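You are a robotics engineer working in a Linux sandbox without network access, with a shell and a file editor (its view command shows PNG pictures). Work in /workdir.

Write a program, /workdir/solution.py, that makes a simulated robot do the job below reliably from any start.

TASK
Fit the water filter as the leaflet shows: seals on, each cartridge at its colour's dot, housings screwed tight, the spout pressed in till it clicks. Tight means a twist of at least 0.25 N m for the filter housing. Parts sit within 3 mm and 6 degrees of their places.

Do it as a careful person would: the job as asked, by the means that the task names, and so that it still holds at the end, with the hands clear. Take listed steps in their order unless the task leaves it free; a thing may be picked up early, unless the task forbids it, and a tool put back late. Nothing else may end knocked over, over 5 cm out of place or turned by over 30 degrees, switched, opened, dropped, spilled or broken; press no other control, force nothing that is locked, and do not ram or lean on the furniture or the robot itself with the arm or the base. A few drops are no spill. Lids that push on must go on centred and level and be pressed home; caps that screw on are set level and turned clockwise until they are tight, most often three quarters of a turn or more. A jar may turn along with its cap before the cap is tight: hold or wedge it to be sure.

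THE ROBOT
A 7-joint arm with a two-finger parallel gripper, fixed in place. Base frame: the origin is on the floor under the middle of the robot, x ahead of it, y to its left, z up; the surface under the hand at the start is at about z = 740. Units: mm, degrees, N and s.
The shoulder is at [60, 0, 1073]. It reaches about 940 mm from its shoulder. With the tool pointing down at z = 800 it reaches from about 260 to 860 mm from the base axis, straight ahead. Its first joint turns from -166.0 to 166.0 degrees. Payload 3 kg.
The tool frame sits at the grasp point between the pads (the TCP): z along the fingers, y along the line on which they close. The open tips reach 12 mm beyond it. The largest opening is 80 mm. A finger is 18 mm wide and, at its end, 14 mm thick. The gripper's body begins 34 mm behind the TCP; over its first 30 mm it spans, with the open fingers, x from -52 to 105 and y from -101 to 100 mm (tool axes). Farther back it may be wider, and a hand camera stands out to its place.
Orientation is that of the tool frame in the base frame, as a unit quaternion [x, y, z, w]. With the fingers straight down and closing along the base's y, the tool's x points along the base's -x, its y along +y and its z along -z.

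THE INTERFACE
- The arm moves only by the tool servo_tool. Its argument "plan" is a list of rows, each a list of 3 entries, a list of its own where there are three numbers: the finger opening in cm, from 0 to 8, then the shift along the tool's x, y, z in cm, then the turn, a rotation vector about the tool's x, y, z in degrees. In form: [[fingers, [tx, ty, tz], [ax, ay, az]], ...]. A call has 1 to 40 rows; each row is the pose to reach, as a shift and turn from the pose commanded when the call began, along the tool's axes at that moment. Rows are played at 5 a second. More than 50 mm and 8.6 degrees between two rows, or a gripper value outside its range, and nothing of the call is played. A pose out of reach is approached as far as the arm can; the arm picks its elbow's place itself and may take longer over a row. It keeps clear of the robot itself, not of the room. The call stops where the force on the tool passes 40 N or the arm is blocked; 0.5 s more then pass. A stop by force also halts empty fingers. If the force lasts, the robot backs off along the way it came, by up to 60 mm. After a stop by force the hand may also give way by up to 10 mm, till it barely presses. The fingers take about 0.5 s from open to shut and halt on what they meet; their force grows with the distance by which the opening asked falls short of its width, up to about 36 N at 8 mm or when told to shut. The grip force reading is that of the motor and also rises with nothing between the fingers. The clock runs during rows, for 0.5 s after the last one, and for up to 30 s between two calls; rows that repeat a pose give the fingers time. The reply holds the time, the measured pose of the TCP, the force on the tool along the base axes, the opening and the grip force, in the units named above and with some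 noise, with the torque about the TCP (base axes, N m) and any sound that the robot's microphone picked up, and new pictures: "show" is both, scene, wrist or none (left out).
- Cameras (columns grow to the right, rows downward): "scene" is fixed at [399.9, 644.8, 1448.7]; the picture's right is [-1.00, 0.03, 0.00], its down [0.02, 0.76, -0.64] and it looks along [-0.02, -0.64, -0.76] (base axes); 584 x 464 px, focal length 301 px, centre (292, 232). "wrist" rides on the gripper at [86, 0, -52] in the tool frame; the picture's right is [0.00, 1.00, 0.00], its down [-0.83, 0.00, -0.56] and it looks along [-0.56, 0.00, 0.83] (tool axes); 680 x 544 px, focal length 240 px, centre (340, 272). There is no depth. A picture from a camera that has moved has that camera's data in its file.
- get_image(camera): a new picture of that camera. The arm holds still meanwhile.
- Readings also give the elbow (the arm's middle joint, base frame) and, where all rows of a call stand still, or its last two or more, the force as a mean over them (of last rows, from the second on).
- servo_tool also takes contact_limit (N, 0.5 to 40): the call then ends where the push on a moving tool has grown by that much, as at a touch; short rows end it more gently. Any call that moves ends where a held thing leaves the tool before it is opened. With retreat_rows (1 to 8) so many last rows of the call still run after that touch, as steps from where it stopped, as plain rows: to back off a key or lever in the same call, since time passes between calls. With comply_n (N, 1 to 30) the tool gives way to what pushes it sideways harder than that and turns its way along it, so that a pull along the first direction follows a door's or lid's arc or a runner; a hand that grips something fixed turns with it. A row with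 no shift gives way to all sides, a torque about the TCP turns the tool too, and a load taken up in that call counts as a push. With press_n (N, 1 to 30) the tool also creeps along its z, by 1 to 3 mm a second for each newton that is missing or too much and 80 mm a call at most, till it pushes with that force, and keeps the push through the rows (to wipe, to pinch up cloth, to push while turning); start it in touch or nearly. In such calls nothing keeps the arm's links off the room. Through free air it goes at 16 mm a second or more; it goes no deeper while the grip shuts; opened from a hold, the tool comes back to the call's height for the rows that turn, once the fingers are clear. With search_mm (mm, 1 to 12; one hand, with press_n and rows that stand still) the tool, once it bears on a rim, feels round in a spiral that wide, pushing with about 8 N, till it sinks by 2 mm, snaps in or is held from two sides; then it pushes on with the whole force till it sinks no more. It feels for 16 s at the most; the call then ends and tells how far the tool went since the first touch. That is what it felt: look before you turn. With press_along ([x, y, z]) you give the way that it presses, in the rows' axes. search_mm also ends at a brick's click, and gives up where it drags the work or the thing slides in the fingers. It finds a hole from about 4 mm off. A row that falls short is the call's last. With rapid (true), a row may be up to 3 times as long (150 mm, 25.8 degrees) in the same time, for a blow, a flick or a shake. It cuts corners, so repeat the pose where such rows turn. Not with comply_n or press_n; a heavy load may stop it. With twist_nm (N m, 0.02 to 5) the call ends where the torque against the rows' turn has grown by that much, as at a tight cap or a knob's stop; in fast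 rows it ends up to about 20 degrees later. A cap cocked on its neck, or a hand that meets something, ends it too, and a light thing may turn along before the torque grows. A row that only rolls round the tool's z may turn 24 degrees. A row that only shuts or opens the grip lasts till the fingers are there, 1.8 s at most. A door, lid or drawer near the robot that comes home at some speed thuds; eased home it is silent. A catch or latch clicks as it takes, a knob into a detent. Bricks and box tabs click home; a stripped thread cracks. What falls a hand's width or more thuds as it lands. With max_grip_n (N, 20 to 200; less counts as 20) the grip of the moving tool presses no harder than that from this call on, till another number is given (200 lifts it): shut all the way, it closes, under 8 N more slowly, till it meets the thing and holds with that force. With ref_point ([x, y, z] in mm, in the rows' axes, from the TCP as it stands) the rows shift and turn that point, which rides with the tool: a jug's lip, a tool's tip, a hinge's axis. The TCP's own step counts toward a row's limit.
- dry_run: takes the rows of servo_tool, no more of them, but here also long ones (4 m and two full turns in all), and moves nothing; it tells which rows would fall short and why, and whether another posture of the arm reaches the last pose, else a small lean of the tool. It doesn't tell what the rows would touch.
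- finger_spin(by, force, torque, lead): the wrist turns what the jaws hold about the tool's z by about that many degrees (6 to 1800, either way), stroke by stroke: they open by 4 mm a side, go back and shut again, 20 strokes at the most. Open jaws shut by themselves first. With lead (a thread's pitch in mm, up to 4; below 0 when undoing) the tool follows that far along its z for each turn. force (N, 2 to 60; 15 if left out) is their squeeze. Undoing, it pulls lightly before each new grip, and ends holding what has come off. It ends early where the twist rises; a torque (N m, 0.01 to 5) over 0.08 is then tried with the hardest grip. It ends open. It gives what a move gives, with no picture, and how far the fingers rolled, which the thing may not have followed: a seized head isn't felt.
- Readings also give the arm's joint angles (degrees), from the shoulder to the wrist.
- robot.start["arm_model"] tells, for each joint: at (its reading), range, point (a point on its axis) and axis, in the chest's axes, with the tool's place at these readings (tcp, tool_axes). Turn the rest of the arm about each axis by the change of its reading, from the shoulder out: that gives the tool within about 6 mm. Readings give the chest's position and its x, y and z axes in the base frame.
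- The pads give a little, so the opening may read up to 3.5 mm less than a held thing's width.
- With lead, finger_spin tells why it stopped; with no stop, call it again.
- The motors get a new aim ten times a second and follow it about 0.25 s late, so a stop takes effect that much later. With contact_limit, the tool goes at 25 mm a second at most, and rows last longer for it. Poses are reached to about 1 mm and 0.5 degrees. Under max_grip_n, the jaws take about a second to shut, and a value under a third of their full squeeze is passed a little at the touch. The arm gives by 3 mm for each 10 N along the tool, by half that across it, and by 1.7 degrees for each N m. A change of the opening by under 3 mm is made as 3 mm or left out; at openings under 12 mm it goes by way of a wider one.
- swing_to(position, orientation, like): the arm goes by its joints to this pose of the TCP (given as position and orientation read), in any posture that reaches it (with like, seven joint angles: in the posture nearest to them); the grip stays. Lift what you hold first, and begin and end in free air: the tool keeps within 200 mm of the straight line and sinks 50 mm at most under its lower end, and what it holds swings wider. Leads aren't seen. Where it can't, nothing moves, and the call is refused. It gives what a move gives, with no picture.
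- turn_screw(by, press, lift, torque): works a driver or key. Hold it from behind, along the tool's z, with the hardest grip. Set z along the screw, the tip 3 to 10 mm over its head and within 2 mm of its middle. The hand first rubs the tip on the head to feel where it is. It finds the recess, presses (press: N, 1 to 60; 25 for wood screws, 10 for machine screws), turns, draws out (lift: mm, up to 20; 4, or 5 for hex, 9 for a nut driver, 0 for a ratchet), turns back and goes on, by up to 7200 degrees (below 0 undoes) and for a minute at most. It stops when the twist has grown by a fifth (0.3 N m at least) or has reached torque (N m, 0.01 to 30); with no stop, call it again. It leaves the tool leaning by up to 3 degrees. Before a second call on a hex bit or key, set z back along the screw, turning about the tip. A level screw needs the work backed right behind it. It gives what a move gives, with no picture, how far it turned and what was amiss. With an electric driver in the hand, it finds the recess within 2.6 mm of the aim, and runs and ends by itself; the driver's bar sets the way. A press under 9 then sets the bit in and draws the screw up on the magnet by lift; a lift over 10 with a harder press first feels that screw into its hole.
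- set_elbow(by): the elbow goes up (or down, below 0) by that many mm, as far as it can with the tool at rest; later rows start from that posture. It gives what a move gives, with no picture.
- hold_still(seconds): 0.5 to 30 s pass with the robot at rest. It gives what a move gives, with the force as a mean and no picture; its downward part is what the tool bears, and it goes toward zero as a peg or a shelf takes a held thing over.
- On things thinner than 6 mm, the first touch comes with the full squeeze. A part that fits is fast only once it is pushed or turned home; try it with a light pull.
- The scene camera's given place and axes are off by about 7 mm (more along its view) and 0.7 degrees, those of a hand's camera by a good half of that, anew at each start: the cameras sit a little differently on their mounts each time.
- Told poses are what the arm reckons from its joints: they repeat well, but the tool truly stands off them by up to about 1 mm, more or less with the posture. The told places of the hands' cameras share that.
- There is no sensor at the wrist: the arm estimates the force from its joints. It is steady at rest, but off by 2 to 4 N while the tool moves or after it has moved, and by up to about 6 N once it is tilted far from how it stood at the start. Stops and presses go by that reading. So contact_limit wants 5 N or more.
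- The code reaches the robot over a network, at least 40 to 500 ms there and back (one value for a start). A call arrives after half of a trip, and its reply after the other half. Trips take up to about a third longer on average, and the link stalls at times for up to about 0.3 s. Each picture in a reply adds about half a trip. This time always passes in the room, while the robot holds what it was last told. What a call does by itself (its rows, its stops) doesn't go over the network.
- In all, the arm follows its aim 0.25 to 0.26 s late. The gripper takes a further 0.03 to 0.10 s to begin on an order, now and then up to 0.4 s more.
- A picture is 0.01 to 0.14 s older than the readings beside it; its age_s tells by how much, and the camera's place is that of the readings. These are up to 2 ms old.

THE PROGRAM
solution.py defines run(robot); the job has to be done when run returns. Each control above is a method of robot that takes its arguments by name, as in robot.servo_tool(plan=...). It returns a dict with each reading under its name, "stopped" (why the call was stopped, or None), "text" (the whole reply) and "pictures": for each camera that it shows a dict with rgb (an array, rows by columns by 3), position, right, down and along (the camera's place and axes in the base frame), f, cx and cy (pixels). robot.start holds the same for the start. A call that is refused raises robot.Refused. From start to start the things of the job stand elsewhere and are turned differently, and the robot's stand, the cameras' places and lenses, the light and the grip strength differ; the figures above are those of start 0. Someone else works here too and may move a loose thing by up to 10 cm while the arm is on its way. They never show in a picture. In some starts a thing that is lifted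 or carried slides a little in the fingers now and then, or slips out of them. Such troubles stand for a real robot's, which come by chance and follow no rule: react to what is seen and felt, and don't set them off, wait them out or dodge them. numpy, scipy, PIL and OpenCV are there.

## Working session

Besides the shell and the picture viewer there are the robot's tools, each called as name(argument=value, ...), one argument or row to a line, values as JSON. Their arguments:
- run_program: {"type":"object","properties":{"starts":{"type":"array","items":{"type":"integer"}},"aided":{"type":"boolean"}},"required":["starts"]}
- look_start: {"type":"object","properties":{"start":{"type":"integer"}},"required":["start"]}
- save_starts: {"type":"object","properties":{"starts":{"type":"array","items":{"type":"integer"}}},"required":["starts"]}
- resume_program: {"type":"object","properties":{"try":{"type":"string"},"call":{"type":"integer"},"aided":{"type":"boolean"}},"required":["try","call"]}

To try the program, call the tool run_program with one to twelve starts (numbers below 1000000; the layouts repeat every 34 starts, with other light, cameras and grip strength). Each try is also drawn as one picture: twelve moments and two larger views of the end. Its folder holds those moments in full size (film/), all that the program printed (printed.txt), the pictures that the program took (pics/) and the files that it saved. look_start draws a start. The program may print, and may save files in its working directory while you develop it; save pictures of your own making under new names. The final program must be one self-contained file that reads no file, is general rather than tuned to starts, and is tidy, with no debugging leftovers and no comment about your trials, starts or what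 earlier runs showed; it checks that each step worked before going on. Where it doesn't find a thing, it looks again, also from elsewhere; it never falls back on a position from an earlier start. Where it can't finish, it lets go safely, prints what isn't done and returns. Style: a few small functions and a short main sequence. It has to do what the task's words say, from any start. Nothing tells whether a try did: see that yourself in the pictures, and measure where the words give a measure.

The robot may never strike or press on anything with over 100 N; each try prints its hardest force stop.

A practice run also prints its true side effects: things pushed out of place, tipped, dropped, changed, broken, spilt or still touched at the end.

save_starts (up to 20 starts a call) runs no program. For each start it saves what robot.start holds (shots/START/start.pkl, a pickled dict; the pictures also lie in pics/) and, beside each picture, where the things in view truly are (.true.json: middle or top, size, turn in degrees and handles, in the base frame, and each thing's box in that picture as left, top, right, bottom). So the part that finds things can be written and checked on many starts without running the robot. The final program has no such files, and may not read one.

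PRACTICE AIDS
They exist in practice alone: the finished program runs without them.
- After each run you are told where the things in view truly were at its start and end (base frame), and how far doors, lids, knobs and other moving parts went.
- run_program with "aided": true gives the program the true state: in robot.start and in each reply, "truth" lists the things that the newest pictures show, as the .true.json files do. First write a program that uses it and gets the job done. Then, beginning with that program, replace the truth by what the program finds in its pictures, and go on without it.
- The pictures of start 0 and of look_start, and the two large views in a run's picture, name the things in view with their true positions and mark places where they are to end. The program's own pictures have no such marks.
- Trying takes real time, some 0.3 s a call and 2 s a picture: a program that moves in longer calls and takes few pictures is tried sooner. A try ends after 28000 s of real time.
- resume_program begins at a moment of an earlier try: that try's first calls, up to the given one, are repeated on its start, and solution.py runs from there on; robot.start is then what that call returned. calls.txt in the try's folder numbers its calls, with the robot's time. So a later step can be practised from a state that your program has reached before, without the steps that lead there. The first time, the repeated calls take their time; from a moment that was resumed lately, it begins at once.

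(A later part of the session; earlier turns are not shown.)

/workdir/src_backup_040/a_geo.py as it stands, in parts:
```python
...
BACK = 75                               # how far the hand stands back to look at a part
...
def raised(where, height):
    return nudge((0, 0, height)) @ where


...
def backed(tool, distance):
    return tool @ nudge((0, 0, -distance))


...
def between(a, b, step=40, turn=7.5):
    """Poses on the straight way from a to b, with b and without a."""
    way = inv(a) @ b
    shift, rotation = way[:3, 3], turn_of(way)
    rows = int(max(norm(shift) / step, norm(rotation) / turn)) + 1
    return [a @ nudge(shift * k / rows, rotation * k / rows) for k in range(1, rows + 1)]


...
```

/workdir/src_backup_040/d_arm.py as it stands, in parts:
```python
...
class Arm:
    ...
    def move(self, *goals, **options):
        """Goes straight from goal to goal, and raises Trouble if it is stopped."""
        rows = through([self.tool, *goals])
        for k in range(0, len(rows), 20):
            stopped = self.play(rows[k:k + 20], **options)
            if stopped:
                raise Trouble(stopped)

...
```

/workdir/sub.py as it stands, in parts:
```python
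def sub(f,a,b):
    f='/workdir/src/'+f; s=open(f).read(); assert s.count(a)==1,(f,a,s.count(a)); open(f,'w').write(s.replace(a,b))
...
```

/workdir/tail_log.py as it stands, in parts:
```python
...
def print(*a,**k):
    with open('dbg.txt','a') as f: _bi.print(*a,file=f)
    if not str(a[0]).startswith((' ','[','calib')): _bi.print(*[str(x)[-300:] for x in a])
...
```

```bash
cd /workdir && cat src/g_act.py
```

```text
# ---------------------------------------------------------------- handling

def close_on(arm, kind, tool):
    """Goes in to a pose and shuts the fingers there."""
    arm.opening = kind.opening
    arm.move(backed(tool, 45), contact_limit=12)
    arm.settle(backed(tool, 45))
    if not arm.feel(tool):
        arm.settle(tool)
    if distance(arm.tool, tool) > 4:
        raise Trouble(f"the hand met something on its way to the {kind.name}")
    for squeeze in sorted({20, kind.squeeze}):
        arm.jaws(0, max_grip_n=squeeze)
    if not kind.widths[0] < arm.width < kind.widths[1]:
        raise Trouble(f"the grip on the {kind.name} reads {arm.width} mm")


def look_closely(bench, part, grip):
    """Brings the open hand over a part. Gives the part's exact pose, and whether it was seen there."""
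    arm, above = bench.arm, backed(part.pose @ grip, BACK)
    arm.opening = 80
    if part.kind is SPOUT and is_upright(part.pose):
        stands = [stand for stand in bench.of(STAND) if distance(part.pose, stand.pose) < 40]
        found = look_into(arm, stands[0] if stands else bench.head)
        arm.hover(above)
        return found
    arm.hover(above)
    where, support = locate([arm.look()], part.kind, part.pose, any_edge=.3)
    print('   support', round(support, 2))  # DEV
    return where, support > (.5 if part.kind is SEAL else .4)


def take(bench, part, grip):
    """Picks a part up, unless a close look shows that it lies otherwise. Tells whether it did."""
    arm, kind, expected = bench.arm, part.kind, part.pose
    where, seen = look_closely(bench, part, grip)
    print('   take', kind.name, where[:3, 3], 'moved', where[:3, 3] - part.pose[:3, 3], TRUTH(arm, kind, where))  # DEV
    if not seen:
        raise Trouble(f"the {kind.name} is not where it was")
    part.pose = where
    if distance(where @ grip, expected @ grip) > 12 or where[:3, 2] @ expected[:3, 2] < .95:
        return False
    bench.misses.append(where @ grip)
    close_on(arm, kind, where @ grip)
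    bench.misses.pop()
    bench.loose.remove(part)
    missed = inv(arm.tool) @ where @ grip
    centred = nudge(missed[:3, 3] * (kind is not SEAL, 0, 1), turn_of(missed) * (0, 1, 0))
    bench.held, bench.origin = Thing(kind, centred @ inv(grip)), where
    if kind in CANS:
        arm.move(*drawing_in(bench))
    arm.move(raised(arm.tool, kind.rise if bench.is_over_head(where[:3, 3]) else LIFT))
    return True


def carry(bench, goal):
    """Takes the held part to a pose of the tool, directly or from the robot's side: the way it could fall least far."""
    def exposure(way):
        rows = through([arm.tool, *way, goal], 15, 90)
        return sum(distance(a, b) * (a[2, 3] - floor + 20) for a, b in pairwise(rows))

    arm, floor = bench.arm, min(bench.arm.tool[2, 3], goal[2, 3]) - 1
    before = nudge(arm.shoulder - arm.polar(arm.bearing(goal), 120, 0)) @ goal
    ways = list(filter(None, (low_way(bench, stops, floor) for stops in ([goal], [before, goal]))))
    if not ways:
        raise Trouble("there is no free way for the part")
    print('   carry', [(round(exposure(way) / 1000), ' '.join('%d' % (row[2, 3] - TABLE) for row in way[::3])) for way in ways])  # DEV
    arm.move(*min(ways, key=exposure), goal)


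def measure_held(arm, held):
    """Looks at how a cartridge or a housing sits in the fingers. A slide counts only if it suits clearly better."""
    def attempt(play, *reaches, pivot=0):
        def slid(numbers):
            return nudge(numbers[:3], numbers[3:] + (0, pivot, 0)) @ held.pose

        numbers, support = fit(views, held.kind, lambda x, view: inv(view.camera) @ view.tool @ slid(x),
                               np.array([play, .7, play, .7, play, 1]), (*reaches, 4, 2, 1.5), any_edge=.3)
        return support, slid(numbers)

    views = [arm.look()]
    near = attempt(1)
    far = max([attempt(6, 12, 7), attempt(6, 30, 30, 20, 12, 7), *(attempt(4, 7, pivot=by) for by in (-18, -9, 9, 18))],
              key=lambda found: found[0])
    if max(near[0], far[0]) < .45:
        raise Trouble(f"the {held.kind.name} has slid far in the fingers")
    old = held.pose  # DEV
    held.pose = (far if far[0] > max(.55, near[0] + .1) else near)[1]
    print('   held', (held.pose - old)[:3, 3], turn_of(held.pose @ inv(old)), round(near[0], 2), round(far[0], 2), TRUTH(arm, held.kind, arm.tool @ held.pose))  # DEV


def lower(bench, goal):
    """Carries the held part over a pose and sets it down there. If it bears on a rim, it is tried a little aside."""
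    arm, held, kind = bench.arm, bench.held, bench.held.kind
    rise, slack = (kind.rise, kind.slack) if bench.is_over_head(goal[:3, 3]) else (LIFT, 12)
    carry(bench, raised(goal, rise) @ inv(held.pose))
    for along, across in ((0, 0), (2, 0), (-2, 0), (0, 2), (0, -2), (4, 0), (-4, 0), (0, 4), (0, -4)):
        if kind in CANS:
            measure_held(arm, held)
        if kind is SPOUT: arm.look()  # DEV
        tool = goal @ inv(held.pose)
        tool[:3, 3] += apply(pose(spin=bearing(tool[:3, 1])), (across, along, 0))
        arm.settle(raised(tool, rise))
        arm.feel(raised(tool, -4))
        short = (arm.tool - tool)[2, 3]
        print('   lowered', (arm.tool - tool)[:3, 3], arm.reply['force'], TRUTH(arm, kind, arm.tool @ held.pose))  # DEV
        if arm.width < kind.widths[0]:
            raise Trouble(f"the {kind.name} slipped out of the fingers")
        if short < slack:
            return
        arm.move(raised(arm.tool, rise - short))
    raise Trouble(f"the {kind.name} does not go down to its place")


def release(bench):
    arm = bench.arm
    arm.jaws(min(80, max(arm.width, 10) + 16))
    bench.held = None
    arm.move(backed(arm.tool, BACK))


def push_clear(bench, parts):
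    """Pushes one of the parts that lie hemmed in into the open. Tells whether there was a way to."""
    fallen = [part for part in parts if part.kind is not SEAL and not is_upright(part.pose)]
    arm, ways = bench.arm, [way for part in fallen for way in pushes(bench, part)]
    if ways:
        _, first, last = min(ways, key=lambda way: way[0])
        print('   push', _, first[:3, 3], last[:3, 3], lean_of(first))  # DEV
        arm.opening = 0
        arm.hover(backed(first, BACK))
        arm.move(first, last, contact_limit=12)
        arm.move(backed(between(last, first, 10)[0], BACK))
        bench.look_over()
    return bool(ways)


def bring(bench, kind, seats=()):
    """Sets a part of a kind down at one of the seats, after what other moves that takes. The fingers stay shut.

    Without seats, it stands all parts of the kind upright.
    """
    for _ in range(12):
        parts = [part for part in bench.of(kind) if seats or not is_upright(part.pose)]
        if not parts and seats:
            raise Trouble(f"no {kind.name} was found")
        if not parts:
            return
        parts.sort(key=lambda part: lean_of(part.pose) + (inv(bench.head.pose) @ part.pose)[0, 3] / 10)
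        move = first_move(bench, moves(bench, parts, seats))
        if not move and push_clear(bench, parts):
            continue
        move = move or first_move(bench, clearing_moves(bench, parts))
        if not move:
            break
        part, grip, goal = move
        if not take(bench, part, grip):
            continue
        lower(bench, goal)
        if any(goal is seat for seat in seats):
            return
        release(bench)
        bench.loose.append(Thing(part.kind, goal))
        if part.kind not in CANS:
            bench.look_over()
    raise Trouble(f"there is no way to take the {kind.name}")


def let_go(bench):
    """Frees the hand and takes it up. What it still holds is put aside, or else eased down on the spot."""
    arm = bench.arm
    arm.play([arm.tool] * 5)
    if bench.held and arm.width > bench.held.kind.widths[0]:
        try:
            arm.move(raised(arm.tool, 20))
            lower(bench, place_aside(bench))
        except Trouble:
            arm.feel(raised(arm.tool, TABLE + 12 - arm.tool[2, 3]))
    if arm.opening < 80:
        release(bench)
    arm.opening = 80
    arm.rise()


# ---------------------------------------------------------------- the steps

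def over(arm, seat, height):
    """A handy pose for the tool, pointing down over a seat."""
    return downward(apply(seat, (0, 0, height)), arm.bearing(seat) + 45)


def inspect(bench, kind, seat):
    """Looks at a seat. Gives the part's pose there, or None, and whether it is home."""
    def attempt(start, play, *reaches):
        return refine(views, kind, start, (play, play, 5, sway, sway, 0), reaches=(*reaches, 3, 2, 1.5), any_edge=.3)

    views, sway = [bench.arm.look()], 8 if kind is SEAL else 1
    near, far = attempt(seat, .7), attempt(seat, .7, 10, 6)
    where, support = far if far[1] > near[1] + .1 or near[1] <= .5 else near
    for side in range(0, 360, 45) if kind is SEAL else ():
        hung, better = attempt(seat @ pose(spin=side) @ pose((2, 0, 9), 0, 18), 2, 6)
        if better > max(.7, support + .1):
            where, support = hung, better
    print('   inspect', kind.name, (where - seat)[:3, 3], round(lean_of(where), 1), round(support, 2), TRUTH(bench.arm, kind, seat))  # DEV
    if support <= .5:
        return None, False
    weights = 1, 1, .4 if kind in CARTRIDGES.values() else 1
    return where, norm((where - seat)[:3, 3] * weights) < 2.5 and lean_of(where) < 4.5 + sway / 2


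def is_there(bench, kind, seat):
    """Whether a part has come to its seat before; that is looked into only after a mishap."""
    if not bench.mishap:
        return False
    bench.arm.hover(over(bench.arm, seat, 110))
    return inspect(bench, kind, seat)[0] is not None


def draw_back(arm):
    """Takes the fingers off a seal before they open wide."""
    arm.move(raised(arm.tool, 25))
    arm.opening = 80
    arm.move(backed(arm.tool, 50))


def work_down(bench, seat, hung):
    """Centres a seal that hangs on its boss. Then a finger presses on its high side and slides off the boss."""
    arm, room = bench.arm, Room(bench.things(), 68, [bench.head, *bench.fitted, *bench.doubtful])
    ways = spun(over(arm, seat, 14))
    tool = min(ways, key=lambda way: effort(arm, room, way, 45)[0] + 200 * abs(way[:3, 0] @ hung[:3, 2]))
    arm.opening = 68
    arm.hover(raised(tool, 45))
    arm.settle(raised(tool, 45))
    arm.feel(raised(tool, -2))
    for opening in (55, 62):
        arm.jaws(opening)
    low = np.sign(tool[:3, 1] @ hung[:3, 2])
    slide = [raised(tool, 20) @ nudge((0, low * aside, 0)) for aside in np.clip(np.linspace(14, 3, 22), 7.5, 12)]
    arm.move(raised(tool, 20), slide[0])
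    arm.press(10, slide)
    print('   pushed', (inv(tool) @ arm.tool)[:3, 3] * (1, low, -1), arm.reply['force'])  # DEV
    draw_back(arm)


def put_seal(bench, kind, seat):
    """Lets a seal drop round its boss, and works it down if it hangs."""
    arm = bench.arm
    if not is_there(bench, kind, seat):
        bring(bench, kind, spun(raised(seat, 17)))
        arm.opening = 12
        arm.play([nudge((*(arm.tool - seat)[:2, 3] / 8, 1)) @ arm.tool] * 4)
        bench.held = None
        draw_back(arm)
    for _ in range(4):
        where, home = inspect(bench, kind, seat)
        if home or where is None:
            return home
        work_down(bench, seat, where)
    return inspect(bench, kind, seat)[1]


def put_cartridge(bench, kind, seat):
    """Sets a cartridge on its pin. The housings are stood up first, as fitted parts would leave no room for that."""
    if all(thing.kind is SEAL for thing in bench.fitted):
        bring(bench, HOUSING)
    if not is_there(bench, kind, seat):
        bring(bench, kind, spun(seat))
        release(bench)
    return inspect(bench, kind, seat)[1]


def put_housing(bench, kind, seat):
    """Sets a housing on its thread and screws it down till it is tight."""
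    arm = bench.arm
    if not is_there(bench, kind, seat):
        bring(bench, kind, spun(raised(seat, 6)))
    if bench.held and lean_of(arm.tool) < 177:
        release(bench)
    if not bench.held:
        arm.hover(over(arm, seat, 95))
        close_on(arm, kind, over(arm, seat, 45))
    bench.held = None
    tight = any("torque" in (arm.call("finger_spin", by=400, force=20, torque=.4, lead=3) or "") for _ in range(4))
    arm.opening = 72
    arm.move(backed(arm.tool, BACK))
    return tight and inspect(bench, kind, seat)[1]


def put_spout(bench, kind, seat):
    """Puts the spout in its socket, presses ever harder till it clicks, and looks whether it points the right way."""
    arm, forces = bench.arm, [15, 20, 25, 30]
    bring(bench, kind, [seat])
    while forces and not arm.heard("snap"):
        arm.press(forces.pop(0))
        print('   press', 30 - 5 * len(forces), arm.tool[:3, 3], arm.reply.get('heard'), arm.reply['force'], TRUTH(arm, kind, seat))  # DEV
    if not arm.heard("snap"):
        arm.play(between(arm.tool, raised(arm.tool, -8), .4))
    if not arm.heard("snap"):
        return False
    release(bench)
    where, seen = look_into(arm, bench.head)
    return seen and norm(turn_of(inv(seat) @ where)) < 5


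def steps(bench):
    """The leaflet's steps, each a list of jobs: what does the job, the kind of part and its seat."""
    head = bench.head.pose
    pins = [head @ pin for pin in PINS]
    return [[(put_seal, SEAL, raised(pin, 32)) for pin in pins],
            [(put_cartridge, CARTRIDGES[tint], raised(pin, 81)) for pin, tint in zip(pins, bench.dots)],
            [(put_housing, HOUSING, raised(pin, 85)) for pin in pins],
            [(put_spout, SPOUT, head @ SOCKET @ pose((0, 0, 30), -90))]]


def work_through(bench, jobs):
    """Does the jobs of a step. After a failure it looks over the table anew, and that job waits till last."""
    for attempt, shift in enumerate(ATTEMPTS):
        try:
            if attempt:
                let_go(bench)
                bench.look_over(shift)
            while jobs:
                put, kind, seat = jobs[0]
                print(f'[{len(_LOG)}]', kind.name)  # DEV
                bench.doubtful = [thing for thing in bench.doubtful if thing.pose is not seat]
                if not put(bench, kind, seat):
                    raise Trouble(f"the {kind.name} is not home")
                bench.fitted.append(Thing(kind, seat))
                jobs.pop(0)
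            return
        except Trouble as trouble:
            print(f"A try failed: {trouble}")
            bench.arm.look()  # DEV
            bench.mishap = True
            bench.doubtful.append(Thing(*jobs[0][1:]))
            jobs.append(jobs.pop(0))
    raise Trouble("too many tries failed")


def survey(arm):
    """What is on the table, looked for anew if the head is not made out."""
    for _ in range(2):
        with suppress(Trouble):
            return Bench(arm)
    return Bench(arm)


def run(robot):
    arm, bench, left = Arm(robot), None, ["seals", "cartridges", "housings", "spout"]
    try:
        bench = survey(arm)
        _STATE.update(head=bench.head.pose, mount=arm.mount)  # DEV
        for jobs in steps(bench):
            work_through(bench, jobs)
            left.pop(0)
    except Trouble as trouble:
        print(f"Not done: {', '.join(left)} ({trouble})")
    if bench:
        with suppress(Trouble):
            let_go(bench)
```

```bash
cd /workdir && cat src/d_arm.py src/a_geo.py
```

```text
# ---------------------------------------------------------------- the arm

class Arm:
    """The robot, moved from pose to pose."""

    def __init__(self, robot):
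        self.robot = robot
        self.model = {key: np.array(value, float) for key, value in robot.start["arm_model"].items()}
        self.chest = nudge(robot.start["chest position"])
        self.hand = nudge(self.model["tcp"], turn_of(self.model["tool_axes"].T))
        self.shoulder = apply(self.chest, self.model["point"][0]) * (1, 1, 0)
        self.opening = 80
        self.mount = np.eye(4)
        self.note(robot.start)

    def note(self, reply):
        self.reply, self.width = reply, reply["width"]
        self.tool = nudge(reply["position"], Rotation.from_quat(reply["orientation"]).as_rotvec(degrees=True))
        return reply

    def heard(self, sound):
        return sound in (self.reply.get("heard") or "")

    def bearing(self, where):
        return bearing(where[:3, 3] - self.shoulder)

    def polar(self, direction, radius, height):
        return self.shoulder + apply(pose(spin=direction), (radius, 0, height))

    def links(self, joints):
        """How each link is moved from its place in the model at these joint angles."""
        links = [self.chest]
        for angle, point, axis in zip(joints - self.model["at"], self.model["point"], self.model["axis"]):
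            links.append(links[-1] @ nudge(point, axis * angle) @ nudge(-point))
        return links

    def forward(self, joints):
        """The tool's pose at these joint angles, and how it changes with each; a turn counts at 200 mm."""
        links = self.links(joints)
        points = np.array([apply(link, point) for link, point in zip(links, self.model["point"])])
        axes = np.array([link[:3, :3] @ axis for link, axis in zip(links, self.model["axis"])])
        tool = links[-1] @ self.hand
        return tool, np.radians(np.hstack([np.cross(axes, tool[:3, 3] - points), 200 * axes]).T)

    def forearm(self, joints):
        """Points that lie 55 mm within the forearm and its bulge beside the wrist."""
        along, across = self.model["axis"][4:6]
        offsets = [aside * across - back * along for aside in (0, 48, 95) for back in (0, 50, 100, 150)]
        return apply(self.links(joints)[5], self.model["point"][5] + offsets)

    def posture(self, goal, joints=None):
        """Joint angles, with the elbow up and well within their ranges, that reach the goal; else None."""
        if joints is None:
            roll = self.bearing(goal) - bearing(goal[:3, 1]) + 90
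            joints = np.array([self.bearing(goal), 20, 0, 110, 0, 50, (roll + 225) % 360 - 225])
        low, high = self.model["range"].T + [(10, 10, 10, 32, 10, 12, 4), (-10, -10, -10, -10, -10, -10, -4)]
        for _ in range(40):
            tool, change = self.forward(joints)
            error = np.r_[goal[:3, 3] - tool[:3, 3], 200 * np.radians(turn_of(goal @ inv(tool)))]
            undo = change.T @ inv(change @ change.T + 1e-3 * np.eye(6))
            step = undo @ error - (np.eye(7) - undo @ change) @ (joints * (0, 0, .6, 0, .1, 0, 0))
            if norm(error) < .5 and norm(step) < .5:
                break
            joints = np.clip(joints + step / max(1, norm(step) / 25), low, high)
        return joints if norm(error) < 2 else None

    def aloft(self, tool, height=CLEAR):
        """A pose above a pose, and as much nearer and more upright as it has to be for the arm to reach it."""
        above = raised(tool, max(0, height - tool[2, 3]))
        easy = downward(self.polar(self.bearing(tool), 560, above[2, 3]), bearing(tool[:3, 1]) - 90)
        return next((row for row in [above] + between(above, easy, 15, 5) if self.posture(row) is not None), easy)

    def arc(self, start, goal):
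        """Poses on the way that the joints take from start to goal."""
        first, last = self.posture(start, np.array(self.reply["joint angles"])), self.posture(goal)
        if first is None or last is None:
            return None
        count = int(abs(last - first).max() / 12) + 1
        return [start] + [self.forward(first + (last - first) * k / count)[0] for k in range(1, count)] + [goal]

    def call(self, control, **arguments):
        """Uses one of the robot's controls. Gives why it stopped, or None."""
        try:
            return self.note(getattr(self.robot, control)(**arguments))["stopped"]
        except self.robot.Refused as refusal:
            raise Trouble(refusal) from refusal

    def swing(self, goal):
        joints, turn = self.posture(goal), Rotation.from_matrix(goal[:3, :3]).as_quat()
        if joints is None:
            raise Trouble("a pose is out of reach")
        try:
            stopped = self.call("swing_to", position=goal[:3, 3].tolist(), orientation=turn.tolist(),
                                like=joints.tolist())
        except Trouble:
            way = self.arc(self.tool, goal)
            stopped = self.move(*way) if way else "there is no way to a pose"
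        if stopped:
            raise Trouble(stopped)

    def play(self, poses, **options):
        ways = [inv(self.tool) @ goal for goal in poses]
        plan = [[self.opening / 10, (way[:3, 3] / 10).tolist(), turn_of(way).tolist()] for way in ways]
        return self.call("servo_tool", plan=plan, **options)

    def move(self, *goals, **options):
        """Goes straight from goal to goal, and raises Trouble if it is stopped."""
        rows = through([self.tool, *goals])
        for k in range(0, len(rows), 20):
            stopped = self.play(rows[k:k + 20], **options)
            if stopped:
                raise Trouble(stopped)

    def settle(self, goal):
        for _ in range(3):
            if distance(self.tool, goal) > .5 or norm(turn_of(inv(self.tool) @ goal)) > .3:
                self.move(goal)

    def feel(self, goal):
        """Goes toward the goal, slowly at the end, till it meets something. Tells whether it did.

        The joints' friction may read as a touch as the arm sets off, so an early touch is tried again.
        """
        start = self.tool
        for limit in (7, 11):
            rows = between(self.tool, goal, 1.5)
            met = self.play(rows[-9::-12][::-1] + rows[-8:], contact_limit=limit)
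            if not met or distance(self.tool, start) > min(10, distance(start, goal) / 3):
                break
        return bool(met)

    def press(self, force, poses=None, **options):
        """Presses straight down, on the spot unless poses are given."""
        self.play(poses or [self.tool] * 10, press_n=force, press_along=(-self.tool[2, :3]).tolist(), **options)

    def rise(self):
        if self.tool[2, 3] < CLEAR - 3:
            self.move(self.aloft(self.tool))

    def hover(self, goal):
        """Brings the empty hand to a pose from above."""
        self.rise()
        self.swing(self.aloft(goal))
        self.move(goal)

    def jaws(self, opening, **options):
        self.opening = opening
        self.play([self.tool] * 3, **options)

    def look(self):
        self.play([self.tool] * 2, show="wrist")
        return View(self.reply["pictures"]["wrist"], self.tool, self.width, self.mount)

    def look_from(self, goal):
        self.swing(goal)
        return self.look()


"""Fits the water filter: seals, cartridges, housings, spout.

Lengths are in mm and angles in degrees. A pose is a 4x4 matrix in the base frame.
"""
from contextlib import suppress
from dataclasses import dataclass
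from functools import lru_cache
from itertools import pairwise, permutations, product

import cv2
import numpy as np
from scipy.ndimage import gaussian_filter1d, minimum_filter1d
from scipy.spatial import ConvexHull, cKDTree
from scipy.spatial.distance import cdist
from scipy.spatial.transform import Rotation

inv, norm = np.linalg.inv, np.linalg.norm

VERBOSE = False  # DEV
TABLE = 740                             # height of the table
CLEAR = TABLE + 220                     # a height at which the empty hand passes over all things
REACH = 780                             # from the shoulder's axis, up to which a part can be taken as it lies
LIFT = 35                               # how far a part is lifted off the table
BACK = 75                               # how far the hand stands back to look at a part
CAMERA = np.array([86, 0, -52])         # the wrist camera's place in the tool's frame
CELL = 4                                # of the grids in which things are searched for
ATTEMPTS = (0, 0, 8, -8, 16, -16) * 2   # by how much the views of the table are turned in each try at a step


class Trouble(Exception):
    """A step did not work."""


# ---------------------------------------------------------------- poses

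def nudge(shift=(0, 0, 0), turn=(0, 0, 0)):
    """The pose made of a shift and a rotation vector."""
    result = np.eye(4)
    result[:3, :3] = cv2.Rodrigues(np.radians(np.array(turn, float)))[0]
    result[:3, 3] = shift
    return result


def pose(place=(0, 0, 0), spin=0, lean=0):
    """The pose that is spun about z, then leant about its own y."""
    return nudge(place, (0, 0, spin)) @ nudge(turn=(0, lean, 0))


def downward(place, spin, tilt=0):
    """A tool pose that points down; a tilt below 0 lifts the camera's side."""
    return pose(place, spin, 180 - tilt)


def raised(where, height):
    return nudge((0, 0, height)) @ where


def spun(where, step=15):
    return [nudge(where[:3, 3], (0, 0, spin)) @ nudge(-where[:3, 3]) @ where for spin in range(0, 360, step)]


def backed(tool, distance):
    return tool @ nudge((0, 0, -distance))


def turn_of(where):
    return Rotation.from_matrix(where[:3, :3]).as_rotvec(degrees=True)


def apply(where, points):
    return np.asarray(points) @ where[:3, :3].T + where[:3, 3]


def distance(a, b):
    return norm(a[:3, 3] - b[:3, 3])


def bearing(vector):
    return np.degrees(np.arctan2(vector[1], vector[0]))


def lean_of(where):
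    """The angle between a pose's z and the vertical."""
    return np.degrees(np.arccos(np.clip(where[2, 2], -1, 1)))


def is_upright(where):
    return lean_of(where) < 45


def between(a, b, step=40, turn=7.5):
    """Poses on the straight way from a to b, with b and without a."""
    way = inv(a) @ b
    shift, rotation = way[:3, 3], turn_of(way)
    rows = int(max(norm(shift) / step, norm(rotation) / turn)) + 1
    return [a @ nudge(shift * k / rows, rotation * k / rows) for k in range(1, rows + 1)]


def through(stops, *steps):
    """The same from stop to stop."""
    return [row for a, b in pairwise(stops) for row in between(a, b, *steps)]
```

```bash
cd /workdir && ls runs | tail -20; ls runs/045_start427 | head -20; sed -n 40,60p runs/045_start427/calls.txt; cat runs/045_start427/printed.txt | head -30; cat t101.py
```

```text
044_start419
044_start420
044_start421
044_start422
045_start423
045_start424
045_start425
045_start426
045_start427
045_start428
045_start429
045_start430
045_start431
045_start432
045_start433
046_start427
047_start427
048_start427
049_start427
050_start427
calls.txt
film
film.png
pics
printed.txt
solution.py
40 98.2 s servo_tool
41 100.3 s servo_tool
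42 101.1 s servo_tool
43 104.9 s servo_tool
44 105.7 s servo_tool
45 106.5 s servo_tool
46 107.4 s servo_tool
47 111.2 s servo_tool
48 112.7 s servo_tool
49 113.7 s servo_tool
50 115.3 s servo_tool
51 116.7 s servo_tool
52 117.7 s servo_tool
53 119.3 s servo_tool
54 120.8 s servo_tool
55 121.8 s servo_tool
56 122.8 s servo_tool
57 127.2 s swing_to
58 128.2 s servo_tool
59 130.6 s swing_to
60 132.4 s servo_tool
A try failed: stopped in row 1: the force on the tool passed its limit at 40 N (the readings are from after the stop); the commanded pose is now the measured one
A try failed: stopped in row 2: the force on the tool passed its limit at 61 N (the readings are from after the stop); the commanded pose is now the measured one
from rl import *
L=pickle.load(open(sys.argv[1]+'/log.pkl','rb'))
for n in range(int(sys.argv[2]),int(sys.argv[3])):
    e=L['log'][n-1]; t=toolof(e)
    print(n, np.round(e['position'],1), 'z',t[:3,2].round(2), 'J',np.round(e['joint angles']).astype(int), 'F',np.round(e['force']).astype(int), e['width'], (e['stopped'] or '')[:70])
```

```bash
cd /workdir && for r in runs/046* runs/047* runs/048* runs/049* runs/050*; do echo == $r; cat $r/printed.txt | head -30; done; cat src/b_*.py | head -150
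```

```text
== runs/046_start427
{'t': 111.2, 'position': [618.2, 288.8, 798.5], 'force': [-3.5, -2.0, 5.9], 'moment': [0.04, 0.04, 0.09], 'width': 5.5, 'grip_force': 17.4, 'stopped': None}
== runs/047_start427
{'t': 112.7, 'position': [615.5, 290.7, 798.4], 'force': [-3.5, -1.1, 6.4], 'moment': [0.01, -0.01, -0.03], 'width': 12.1, 'grip_force': 0.0, 'stopped': None}
== runs/048_start427
{'t': 113.7, 'position': [616.1, 289.6, 806.2], 'force': [0.1, -0.1, -1.7], 'moment': [0.02, 0.04, 0.02], 'width': 12.6, 'grip_force': 0.5, 'stopped': 'stopped in row 1: the force on the tool passed its limit at 40 N (the readings are from after the stop); the commanded pose is now the measured one'}
== runs/049_start427
{'t': 116.7, 'position': [610.3, 293.6, 806.5], 'force': [-14.7, 2.9, 3.2], 'moment': [0.13, 0.07, -0.16], 'width': 26.7, 'grip_force': 0.0, 'stopped': None}
== runs/050_start427
{'t': 117.7, 'position': [609.0, 293.6, 808.4], 'force': [2.1, 0.7, -2.4], 'moment': [0.17, -0.05, 0.03], 'width': 29.0, 'grip_force': 0.7, 'stopped': 'stopped in row 2: the force on the tool passed its limit at 61 N (the readings are from after the stop); the commanded pose is now the measured one'}
# ---------------------------------------------------------------- what the things are like

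def rod(radius, bottom, top, where=np.eye(4)):
    """Points on the side of a cylinder round the z axis of a pose."""
    angles = np.linspace(0, 2 * np.pi, 32 if radius > 8 else 16, endpoint=False)
    levels = np.linspace(bottom, top, int(np.ceil((top - bottom) / 8)) + 1)
    return apply(where, [(radius * np.cos(a), radius * np.sin(a), z) for z in levels for a in angles])


def bevelled(radius, bottom, top, low=1, high=1):
    """Points on a cylinder whose lower and upper edges are bevelled."""
    ends = rod(radius - low, bottom, bottom), rod(radius - high, top, top)
    return np.vstack([ends[0], rod(radius, bottom + low, top - high), ends[1]])


def block(low, high, step=8):
    """Points that fill a box."""
    return np.array(list(product(*(np.linspace(a, b, int(np.ceil((b - a) / step)) + 1) for a, b in zip(low, high)))))


def tube(radius, line):
    """Short rods along a line in the x-z plane."""
    return [rod(radius, 0, norm(b - a), pose(a, 0, bearing((b - a)[[2, 0]]))) for a, b in zip(line, line[1:])]


def stances(height, lean=0, spins=(0,)):
    """The ways in which a thing may rest on the table."""
    return [pose((0, 0, height), spin, lean) for spin in spins]


def propped(level, low, high):
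    """The ways in which a cartridge or a housing may lie on other things, by the height of its middle in each."""
    around = range(0, 360, 15)
    return stances(level, 90, range(0, 180, 10)) + stances(low, 75, around) + stances(high, 55, around)


def grips(level, tilts):
    """Poses of the tool across a round part's axis, in the part's frame."""
    tilts = sorted({*tilts, *np.negative(tilts)})
    return [downward((0, 0, level), spin, tilt) for spin in range(0, 360, 15) for tilt in tilts]


def wall_grip(side, spin, tilt, level):
    """A pose of the tool astride a seal's wall. Turned off the seal's y axis, the inner finger doesn't wedge in it."""
    return pose(spin=side) @ pose((0, 24.5, 0), spin) @ downward((-tilt / 10, 0, level), 0, tilt)


@dataclass(eq=False)
class Kind:
    name: str
    pieces: list          # convex clouds of points, each with the tint that it shows against its background
    probes: list          # points that should (weight above 0) or should not show a tint
    stances: list         # in which it rests on the table, the upright one first
    count: int = 1
    askew: list = ()      # stances in which it may lie on other things after a fall
    perched: list = ()    # stances in which it may stand on the head after a fall
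    grips: list = ()      # poses of the tool, in the part's frame
    holds: list = ()      # poses on its thin wall or tube, with x along it, where it can be pinched as it lies
    opening: float = 0    # of the fingers round it
    widths: tuple = ()    # between which it reads in the grip
    squeeze: float = 0
    rise: float = LIFT    # how far above its seat it is free
    slack: float = 3      # how far short of its seat it may stop and yet be in


@dataclass(eq=False)
class Thing:
    kind: Kind
    pose: np.ndarray

    def points(self):
        return apply(self.pose, np.vstack([points for points, _ in self.kind.pieces]))


PINS = [pose((along, 0, 0)) for along in (-85, 0, 85)]
SOCKET = pose((155, 0, 0))
DOT = (-27.1, -45.4, 30)
HEAD = Kind(
    "filter head",
    [(np.vstack([block((-129 + inset, -60 + inset, z), (189 - inset, 44 - inset, z))
                 for inset, z in ((1.2, 1.2), (0, 4), (0, 26), (1.2, 28.8), (4, 30))]), "plain"),
     (rod(5, 0, 19, pose((-99.5, 44, 15), 90, 90)), "plain"), (rod(11.8, 30, 50, SOCKET), "blue")]
    + [(rod(21.5, 30, 46, pin), "plain") for pin in PINS]
    + [(np.vstack([rod(5.9, 46, 64.5, pin), rod(4.4, 66, 66, pin)]), "blue") for pin in PINS],
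    [(block((-115, -50, 28), (175, 34, 28), 42), "white", 1),
     (block((-115, -74, 0), (175, -74, 0), 30), "plain", -1),
     (block((-150, -40, 0), (-150, 30, 0), 70), "plain", -.3),
     (apply(SOCKET, [(0, 0, 40), (0, 0, 48)]), "blue", .5),
     (block((-85, 0, 56), (85, 0, 56), 85), "blue", .5)],
    stances(0, 0, range(0, 360, 6)))

SLOPE = pose(spin=90, lean=36)
LEAFLET = Kind(
    "leaflet",
    [(apply(SLOPE, block((0, -215, 0), (0, 215, 330), 12)), "plain")],
    [(apply(SLOPE, block((0, -200, 8), (0, 200, 88), 80)), "plain", 1),
     (apply(SLOPE, block((0, -222, 8), (0, 222, 8), 500)), "plain", -.3),
     (block((-200, -8, 0), (200, -8, 0), 40), "plain", -.7)],
    stances(0, 0, range(-20, 21, 2)))

REST = Kind(
    "seal rest",
    [(block((-125, y - 4, 0), (125, y + 4, 12)), "orange") for y in (-15, 15)],
    [(block((-120, -15, 8), (120, 15, 8), 30), "orange", 1),
     (block((-120, -30, 8), (120, 30, 8), 60), "orange", -1),
     (block((-134, -15, 8), (134, 15, 8), 300), "orange", -.2)],
    stances(0, 0, range(0, 180, 3)))

STAND = Kind(
    "spout stand",
    [(rod(35, 3, 6), "orange"), (rod(13, 6, 28), "orange")],
    [(rod(27, 4, 4), "orange", 1), (rod(44, 4, 4), "orange", -1)],
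    stances(0))

SEAL = Kind(
    "seal",
    [(bevelled(27, -2, 2), "dark")],
    [(rod(25, 0, 0), "dark", 1), (rod(17, 0, 0), "dark", -.5), (rod(33, 0, 0), "dark", -.5)],
    stances(2) + stances(14) + stances(27, 90, range(0, 180, 15)), count=3,
    askew=[stance for lift, lean in product((2, 8, 14, 32, 46), range(0, 91, 15)) if lift < 14 or lean < 50
           for stance in stances(lift + 25 * np.sin(np.radians(lean)), lean, range(0, 360, 15 + 345 * (lean == 0)))],
    grips=[wall_grip(side, spin, 0, 10.5) for side in np.arange(11, 360, 22.5) for spin in (0, 180)]
    + [wall_grip(-8 * sense * np.cos(np.radians(spin)), spin, sense * tilt, level)
       for spin in (0, 180) for sense in (-1, 1) for tilt, level in ((10, 9.5), (15, 9), (25, 10.3))],
    holds=[pose(spin=side) @ nudge((0, 25, 0)) for side in range(0, 360, 15)],
    opening=20, widths=(3, 8), squeeze=20, rise=48)

CARTRIDGES = {tint: Kind(
    tint + " cartridge",
    [(points, "plain")
     for points in (bevelled(17.4, -35, -30, 1.2, 0), rod(16.8, -30, 30), bevelled(17.4, 30, 35, 0, 1.2))],
    [(rod(8, -28, 20)[::3], tint, 1), (block((0, 0, -48), (0, 0, 48), 96), tint, -.3)]
    + [(rod(28, -20, 20)[::5], beside, -.35) for beside in (tint, "plain")],
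    stances(35) + stances(17.5, 90, range(0, 180, 10)),
    askew=propped(47.5, 24, 36),
    perched=stances(65) + stances(93, 18, range(0, 360, 30)),
    grips=grips(25, (0, 15, 30, 38, 45, 53, 70, 90)) + grips(-25, (90, 110, 135)),
    opening=62, widths=(32, 36), squeeze=20) for tint in ("white", "black", "orange")}

HOUSING = Kind(
    "housing",
    [(bevelled(27.9, -50, -36), "blue"), (rod(24.7, -36, 34), "plain"), (bevelled(26.1, 34, 50, 1, 1.9), "blue")],
    [(np.vstack([rod(24, -43, -43), rod(24, 43, 43)]), "blue", 1),
     (np.vstack([rod(38, -43, -43), rod(38, 43, 43)]), "blue", -.5),
     (rod(8, -10, 10), "blue", -.5)],
    stances(50) + stances(27.2, 91.1, range(0, 180, 10)), count=3,
    askew=propped(57, 38, 52),
    perched=stances(80),
    grips=grips(39, (0, 15, 30, 45, 55, 75, 90)) + grips(0, [90]) + grips(-43, (90, 105, 120, 135)),
    opening=78, widths=(47, 58), squeeze=200, rise=90)
```

```bash
cd /workdir && cat > solution.py <<'EOF'
import numpy as np
def show(r):
    print({k: r.get(k) for k in ('t','position','force','moment','width','grip_force','stopped')})
def run(robot):
    show(robot.start)
    for k in range(8):
        r = robot.servo_tool(plan=[[1.2,[0,0,-.15],[0,0,0]],[1.2,[0,0,-.3],[0,0,0]]], show='wrist' if k in (1,3,7) else 'none')
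        show(r)
EOF
```

```text
(no output)
```

resume_program(
  try="045_start427",
  call=48,
)

```text
start 427: the program ran to its end; ended at 121 s after 8 calls; force stops 0; side effects: none; picture: runs/051_start427/film.png
truly, at the start (base frame, mm): black seal middle [757.0, 311.0, 754.0], turned -92.0 degrees; white cartridge middle [548.0, 458.0, 775.0], turned 166.0 degrees; black seal middle [755.0, 231.0, 754.0], turned -92.0 degrees; black cartridge middle [631.0, 474.0, 775.0], turned -17.0 degrees; black seal middle [752.0, 151.0, 754.0], turned -92.0 degrees; orange cartridge middle [547.0, 264.0, 775.0], turned 54.0 degrees; filter housing middle [558.0, -80.0, 767.0], turned -139.0 degrees; filter housing middle [723.0, -199.0, 767.0], turned -166.0 degrees; filter housing middle [736.0, -109.0, 790.0], turned -92.0 degrees; spout middle [727.0, -3.0, 818.0], turned -18.0 degrees; spout stand middle [736.0, 26.0, 754.0], turned -108.0 degrees; seal rest middle [755.0, 231.0, 746.0], turned -92.0 degrees; leaflet middle [922.0, 161.0, 873.0], turned -91.0 degrees
truly, at the end (base frame, mm): black seal middle [637.0, 276.0, 772.0], turned -90.0 degrees; white cartridge middle [548.0, 458.0, 775.0], turned 166.0 degrees; black seal middle [755.0, 231.0, 754.0], turned -92.0 degrees; black cartridge middle [631.0, 474.0, 775.0], turned -17.0 degrees; black seal middle [752.0, 151.0, 754.0], turned -92.0 degrees; orange cartridge middle [547.0, 264.0, 775.0], turned 54.0 degrees; filter housing middle [558.0, -80.0, 767.0], turned -139.0 degrees; filter housing middle [723.0, -199.0, 767.0], turned -166.0 degrees; filter housing middle [736.0, -109.0, 790.0], turned -92.0 degrees; spout middle [727.0, -3.0, 818.0], turned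 -18.0 degrees; seal rest middle [755.0, 231.0, 746.0], turned -92.0 degrees; spout stand middle [736.0, 26.0, 754.0], turned -108.0 degrees; leaflet middle [922.0, 161.0, 873.0], turned -91.0 degrees
{'t': 112.7, 'position': [615.5, 290.7, 798.4], 'force': [-3.5, -1.1, 6.4], 'moment': [0.01, -0.01, -0.03], 'width': 12.1, 'grip_force': 0.0, 'stopped': None}
{'t': 113.7, 'position': [615.4, 290.7, 798.5], 'force': [-1.0, 0.4, 0.2], 'moment': [0.04, 0.0, 0.01], 'width': 12.3, 'grip_force': 0.1, 'stopped': None}
{'t': 114.7, 'position': [615.4, 290.3, 801.4], 'force': [-0.8, -0.4, -0.4], 'moment': [0.08, -0.01, -0.01], 'width': 12.3, 'grip_force': 0.0, 'stopped': None}
{'t': 115.8, 'position': [615.2, 290.3, 804.6], 'force': [-1.3, 0.8, -0.3], 'moment': [-0.06, -0.06, -0.01], 'width': 12.3, 'grip_force': 0.1, 'stopped': None}
{'t': 116.8, 'position': [615.3, 290.6, 808.3], 'force': [-1.3, 0.5, -1.5], 'moment': [0.0, -0.06, 0.09], 'width': 12.3, 'grip_force': 0.0, 'stopped': None}
{'t': 117.9, 'position': [615.5, 290.4, 810.7], 'force': [-0.5, -0.5, -1.1], 'moment': [0.1, 0.0, 0.06], 'width': 12.3, 'grip_force': 0.1, 'stopped': None}
{'t': 119.0, 'position': [615.5, 290.2, 814.0], 'force': [-0.1, -0.4, -2.3], 'moment': [0.03, 0.03, 0.05], 'width': 12.3, 'grip_force': 0.1, 'stopped': None}
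{'t': 120.0, 'position': [615.2, 290.4, 816.3], 'force': [-1.1, -0.1, -1.9], 'moment': [-0.02, -0.05, 0.02], 'width': 12.3, 'grip_force': 0.1, 'stopped': None}
{'t': 121.0, 'position': [615.3, 290.3, 819.7], 'force': [-1.4, 0.7, -2.8], 'moment': [-0.08, -0.06, 0.0], 'width': 12.3, 'grip_force': 0.1, 'stopped': None}
```

```bash
cd /workdir && cp final_043.py solution.py; for s in 411 412 414 423 426 428; do d=$(ls -d runs/04[345]_start$s); echo == $d; cut -c1-200 $d/printed.txt; grep -n -i -B1 -A1 'stop\|force' $d/calls.txt | head; wc -l $d/calls.txt; done; cat src/z_dev.py | head -80; cat tail_log.py
```

```text
== runs/043_start411
363 runs/043_start411/calls.txt
== runs/044_start412
A try failed: stopped in row 1: the held thing left the tool; the commanded pose is now the measured one
A try failed: the grip on the housing reads 0.0 mm
489 runs/044_start412/calls.txt
== runs/044_start414
345 runs/044_start414/calls.txt
== runs/045_start423
A try failed: the housing is not where it was
450 runs/045_start423/calls.txt
== runs/045_start426
A try failed: the housing is not where it was
458 runs/045_start426/calls.txt
== runs/045_start428
A try failed: stopped in row 1: the held thing left the tool; the commanded pose is now the measured one
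396 runs/045_start428/calls.txt


def TRUTH(arm, kind, where):  # DEV
    c = apply(where, (28, 0, 71.3)) if kind is SPOUT else where[:3, 3]  # DEV
    ts = [t for t in arm.reply.get('truth') or [] if t['name'].endswith(kind.name)]  # DEV
    if not ts: return ''  # DEV
    t = min(ts, key=lambda t: norm(c - t['centre']))  # DEV
    return 'T%s tilt %s/%.0f' % ((t['centre'] - c).round(1), t['tilt'], lean_of(where)) + (' yaw %.1f' % ((t['yaw'] - 90 - bearing(where[:3, 0]) + 180) % 360 - 180) if kind is SPOUT else '')  # DEV

# ======== dev logging
import pickle as _pk, traceback as _tb, time as _time
np.set_printoptions(precision=2,suppress=True,linewidth=170)
_LOG=[]; _STATE={}
import builtins as _bi
def print(*a,**k):
    with open('dbg.txt','a') as f: _bi.print(*a,file=f)
    if not str(a[0]).startswith((' ','[','calib')): _bi.print(*[str(x)[-300:] for x in a])
class _Proxy:
    def __init__(s,r): s._r=r; s.start=r.start; s.Refused=r.Refused
    def __getattr__(s,n):
        f=getattr(s._r,n)
        def g(**k):
            try: r=f(**k)
            except s._r.Refused as e:
                print('REFUSED',n,e); raise
            e={a:b for a,b in r.items() if a!='pictures'}; e['call']=n; e['args']=k
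            e['pictures']={c:{a:b for a,b in p.items() if a!='rgb'} for c,p in r.get('pictures',{}).items()}
            _LOG.append(e)
            if r.get('stopped') or r.get('heard'): print('   #%d'%len(_LOG),n,np.array(r.get('position')),r.get('width'),str(r.get('stopped'))[:90],r.get('heard') or '')
            return r
        return g
_main=globals().get('experiment') or run
def run(robot):
    try: _main(_Proxy(robot))
    except Exception: print('CRASH',_tb.format_exc())
    _pk.dump({'log':_LOG,'state':_STATE,'start':{a:b for a,b in robot.start.items() if a!='pictures'}},open('log.pkl','wb'))
```

```bash
cd /workdir && cp -r src src_backup_043 && cat sub.py && python - <<'EOF'
from sub import sub
sub('src/d_arm.py','''    def settle(self, goal):
''','''    def ease(self, goal):
        """Goes slowly, as where the fingers may catch on something."""
        self.move(*between(self.tool, goal, 3))

    def settle(self, goal):
''')
sub('src/g_act.py','''    bench.held = None
    arm.move(backed(arm.tool, BACK))


def push_clear''','''    bench.held = None
    arm.ease(backed(arm.tool, 20))
    arm.move(backed(arm.tool, BACK - 20))


def push_clear''')
sub('src/g_act.py','''    arm.move(raised(arm.tool, 25))
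    arm.opening = 80''','''    arm.ease(raised(arm.tool, 25))
    arm.opening = 80''')
EOF
diff -r src_backup_043 src; ./build.sh
```

```text
def sub(f,a,b):
    f='/workdir/src/'+f; s=open(f).read(); assert s.count(a)==1,(f,a,s.count(a)); open(f,'w').write(s.replace(a,b))
def swap(f,a,b,new):
    "replace from the text a up to (not including) the text b"
    f='/workdir/src/'+f; s=open(f).read(); i=s.index(a); j=s.index(b,i+1) if b else len(s); open(f,'w').write(s[:i]+new+s[j:])Traceback (most recent call last):
  File "<stdin>", line 2, in <module>
  File "/workdir/sub.py", line 2, in sub
    f='/workdir/src/'+f; s=open(f).read(); assert s.count(a)==1,(f,a,s.count(a)); open(f,'w').write(s.replace(a,b))
                           ~~~~^^^
FileNotFoundError: [Errno 2] No such file or directory: '/workdir/src/src/d_arm.py'
```

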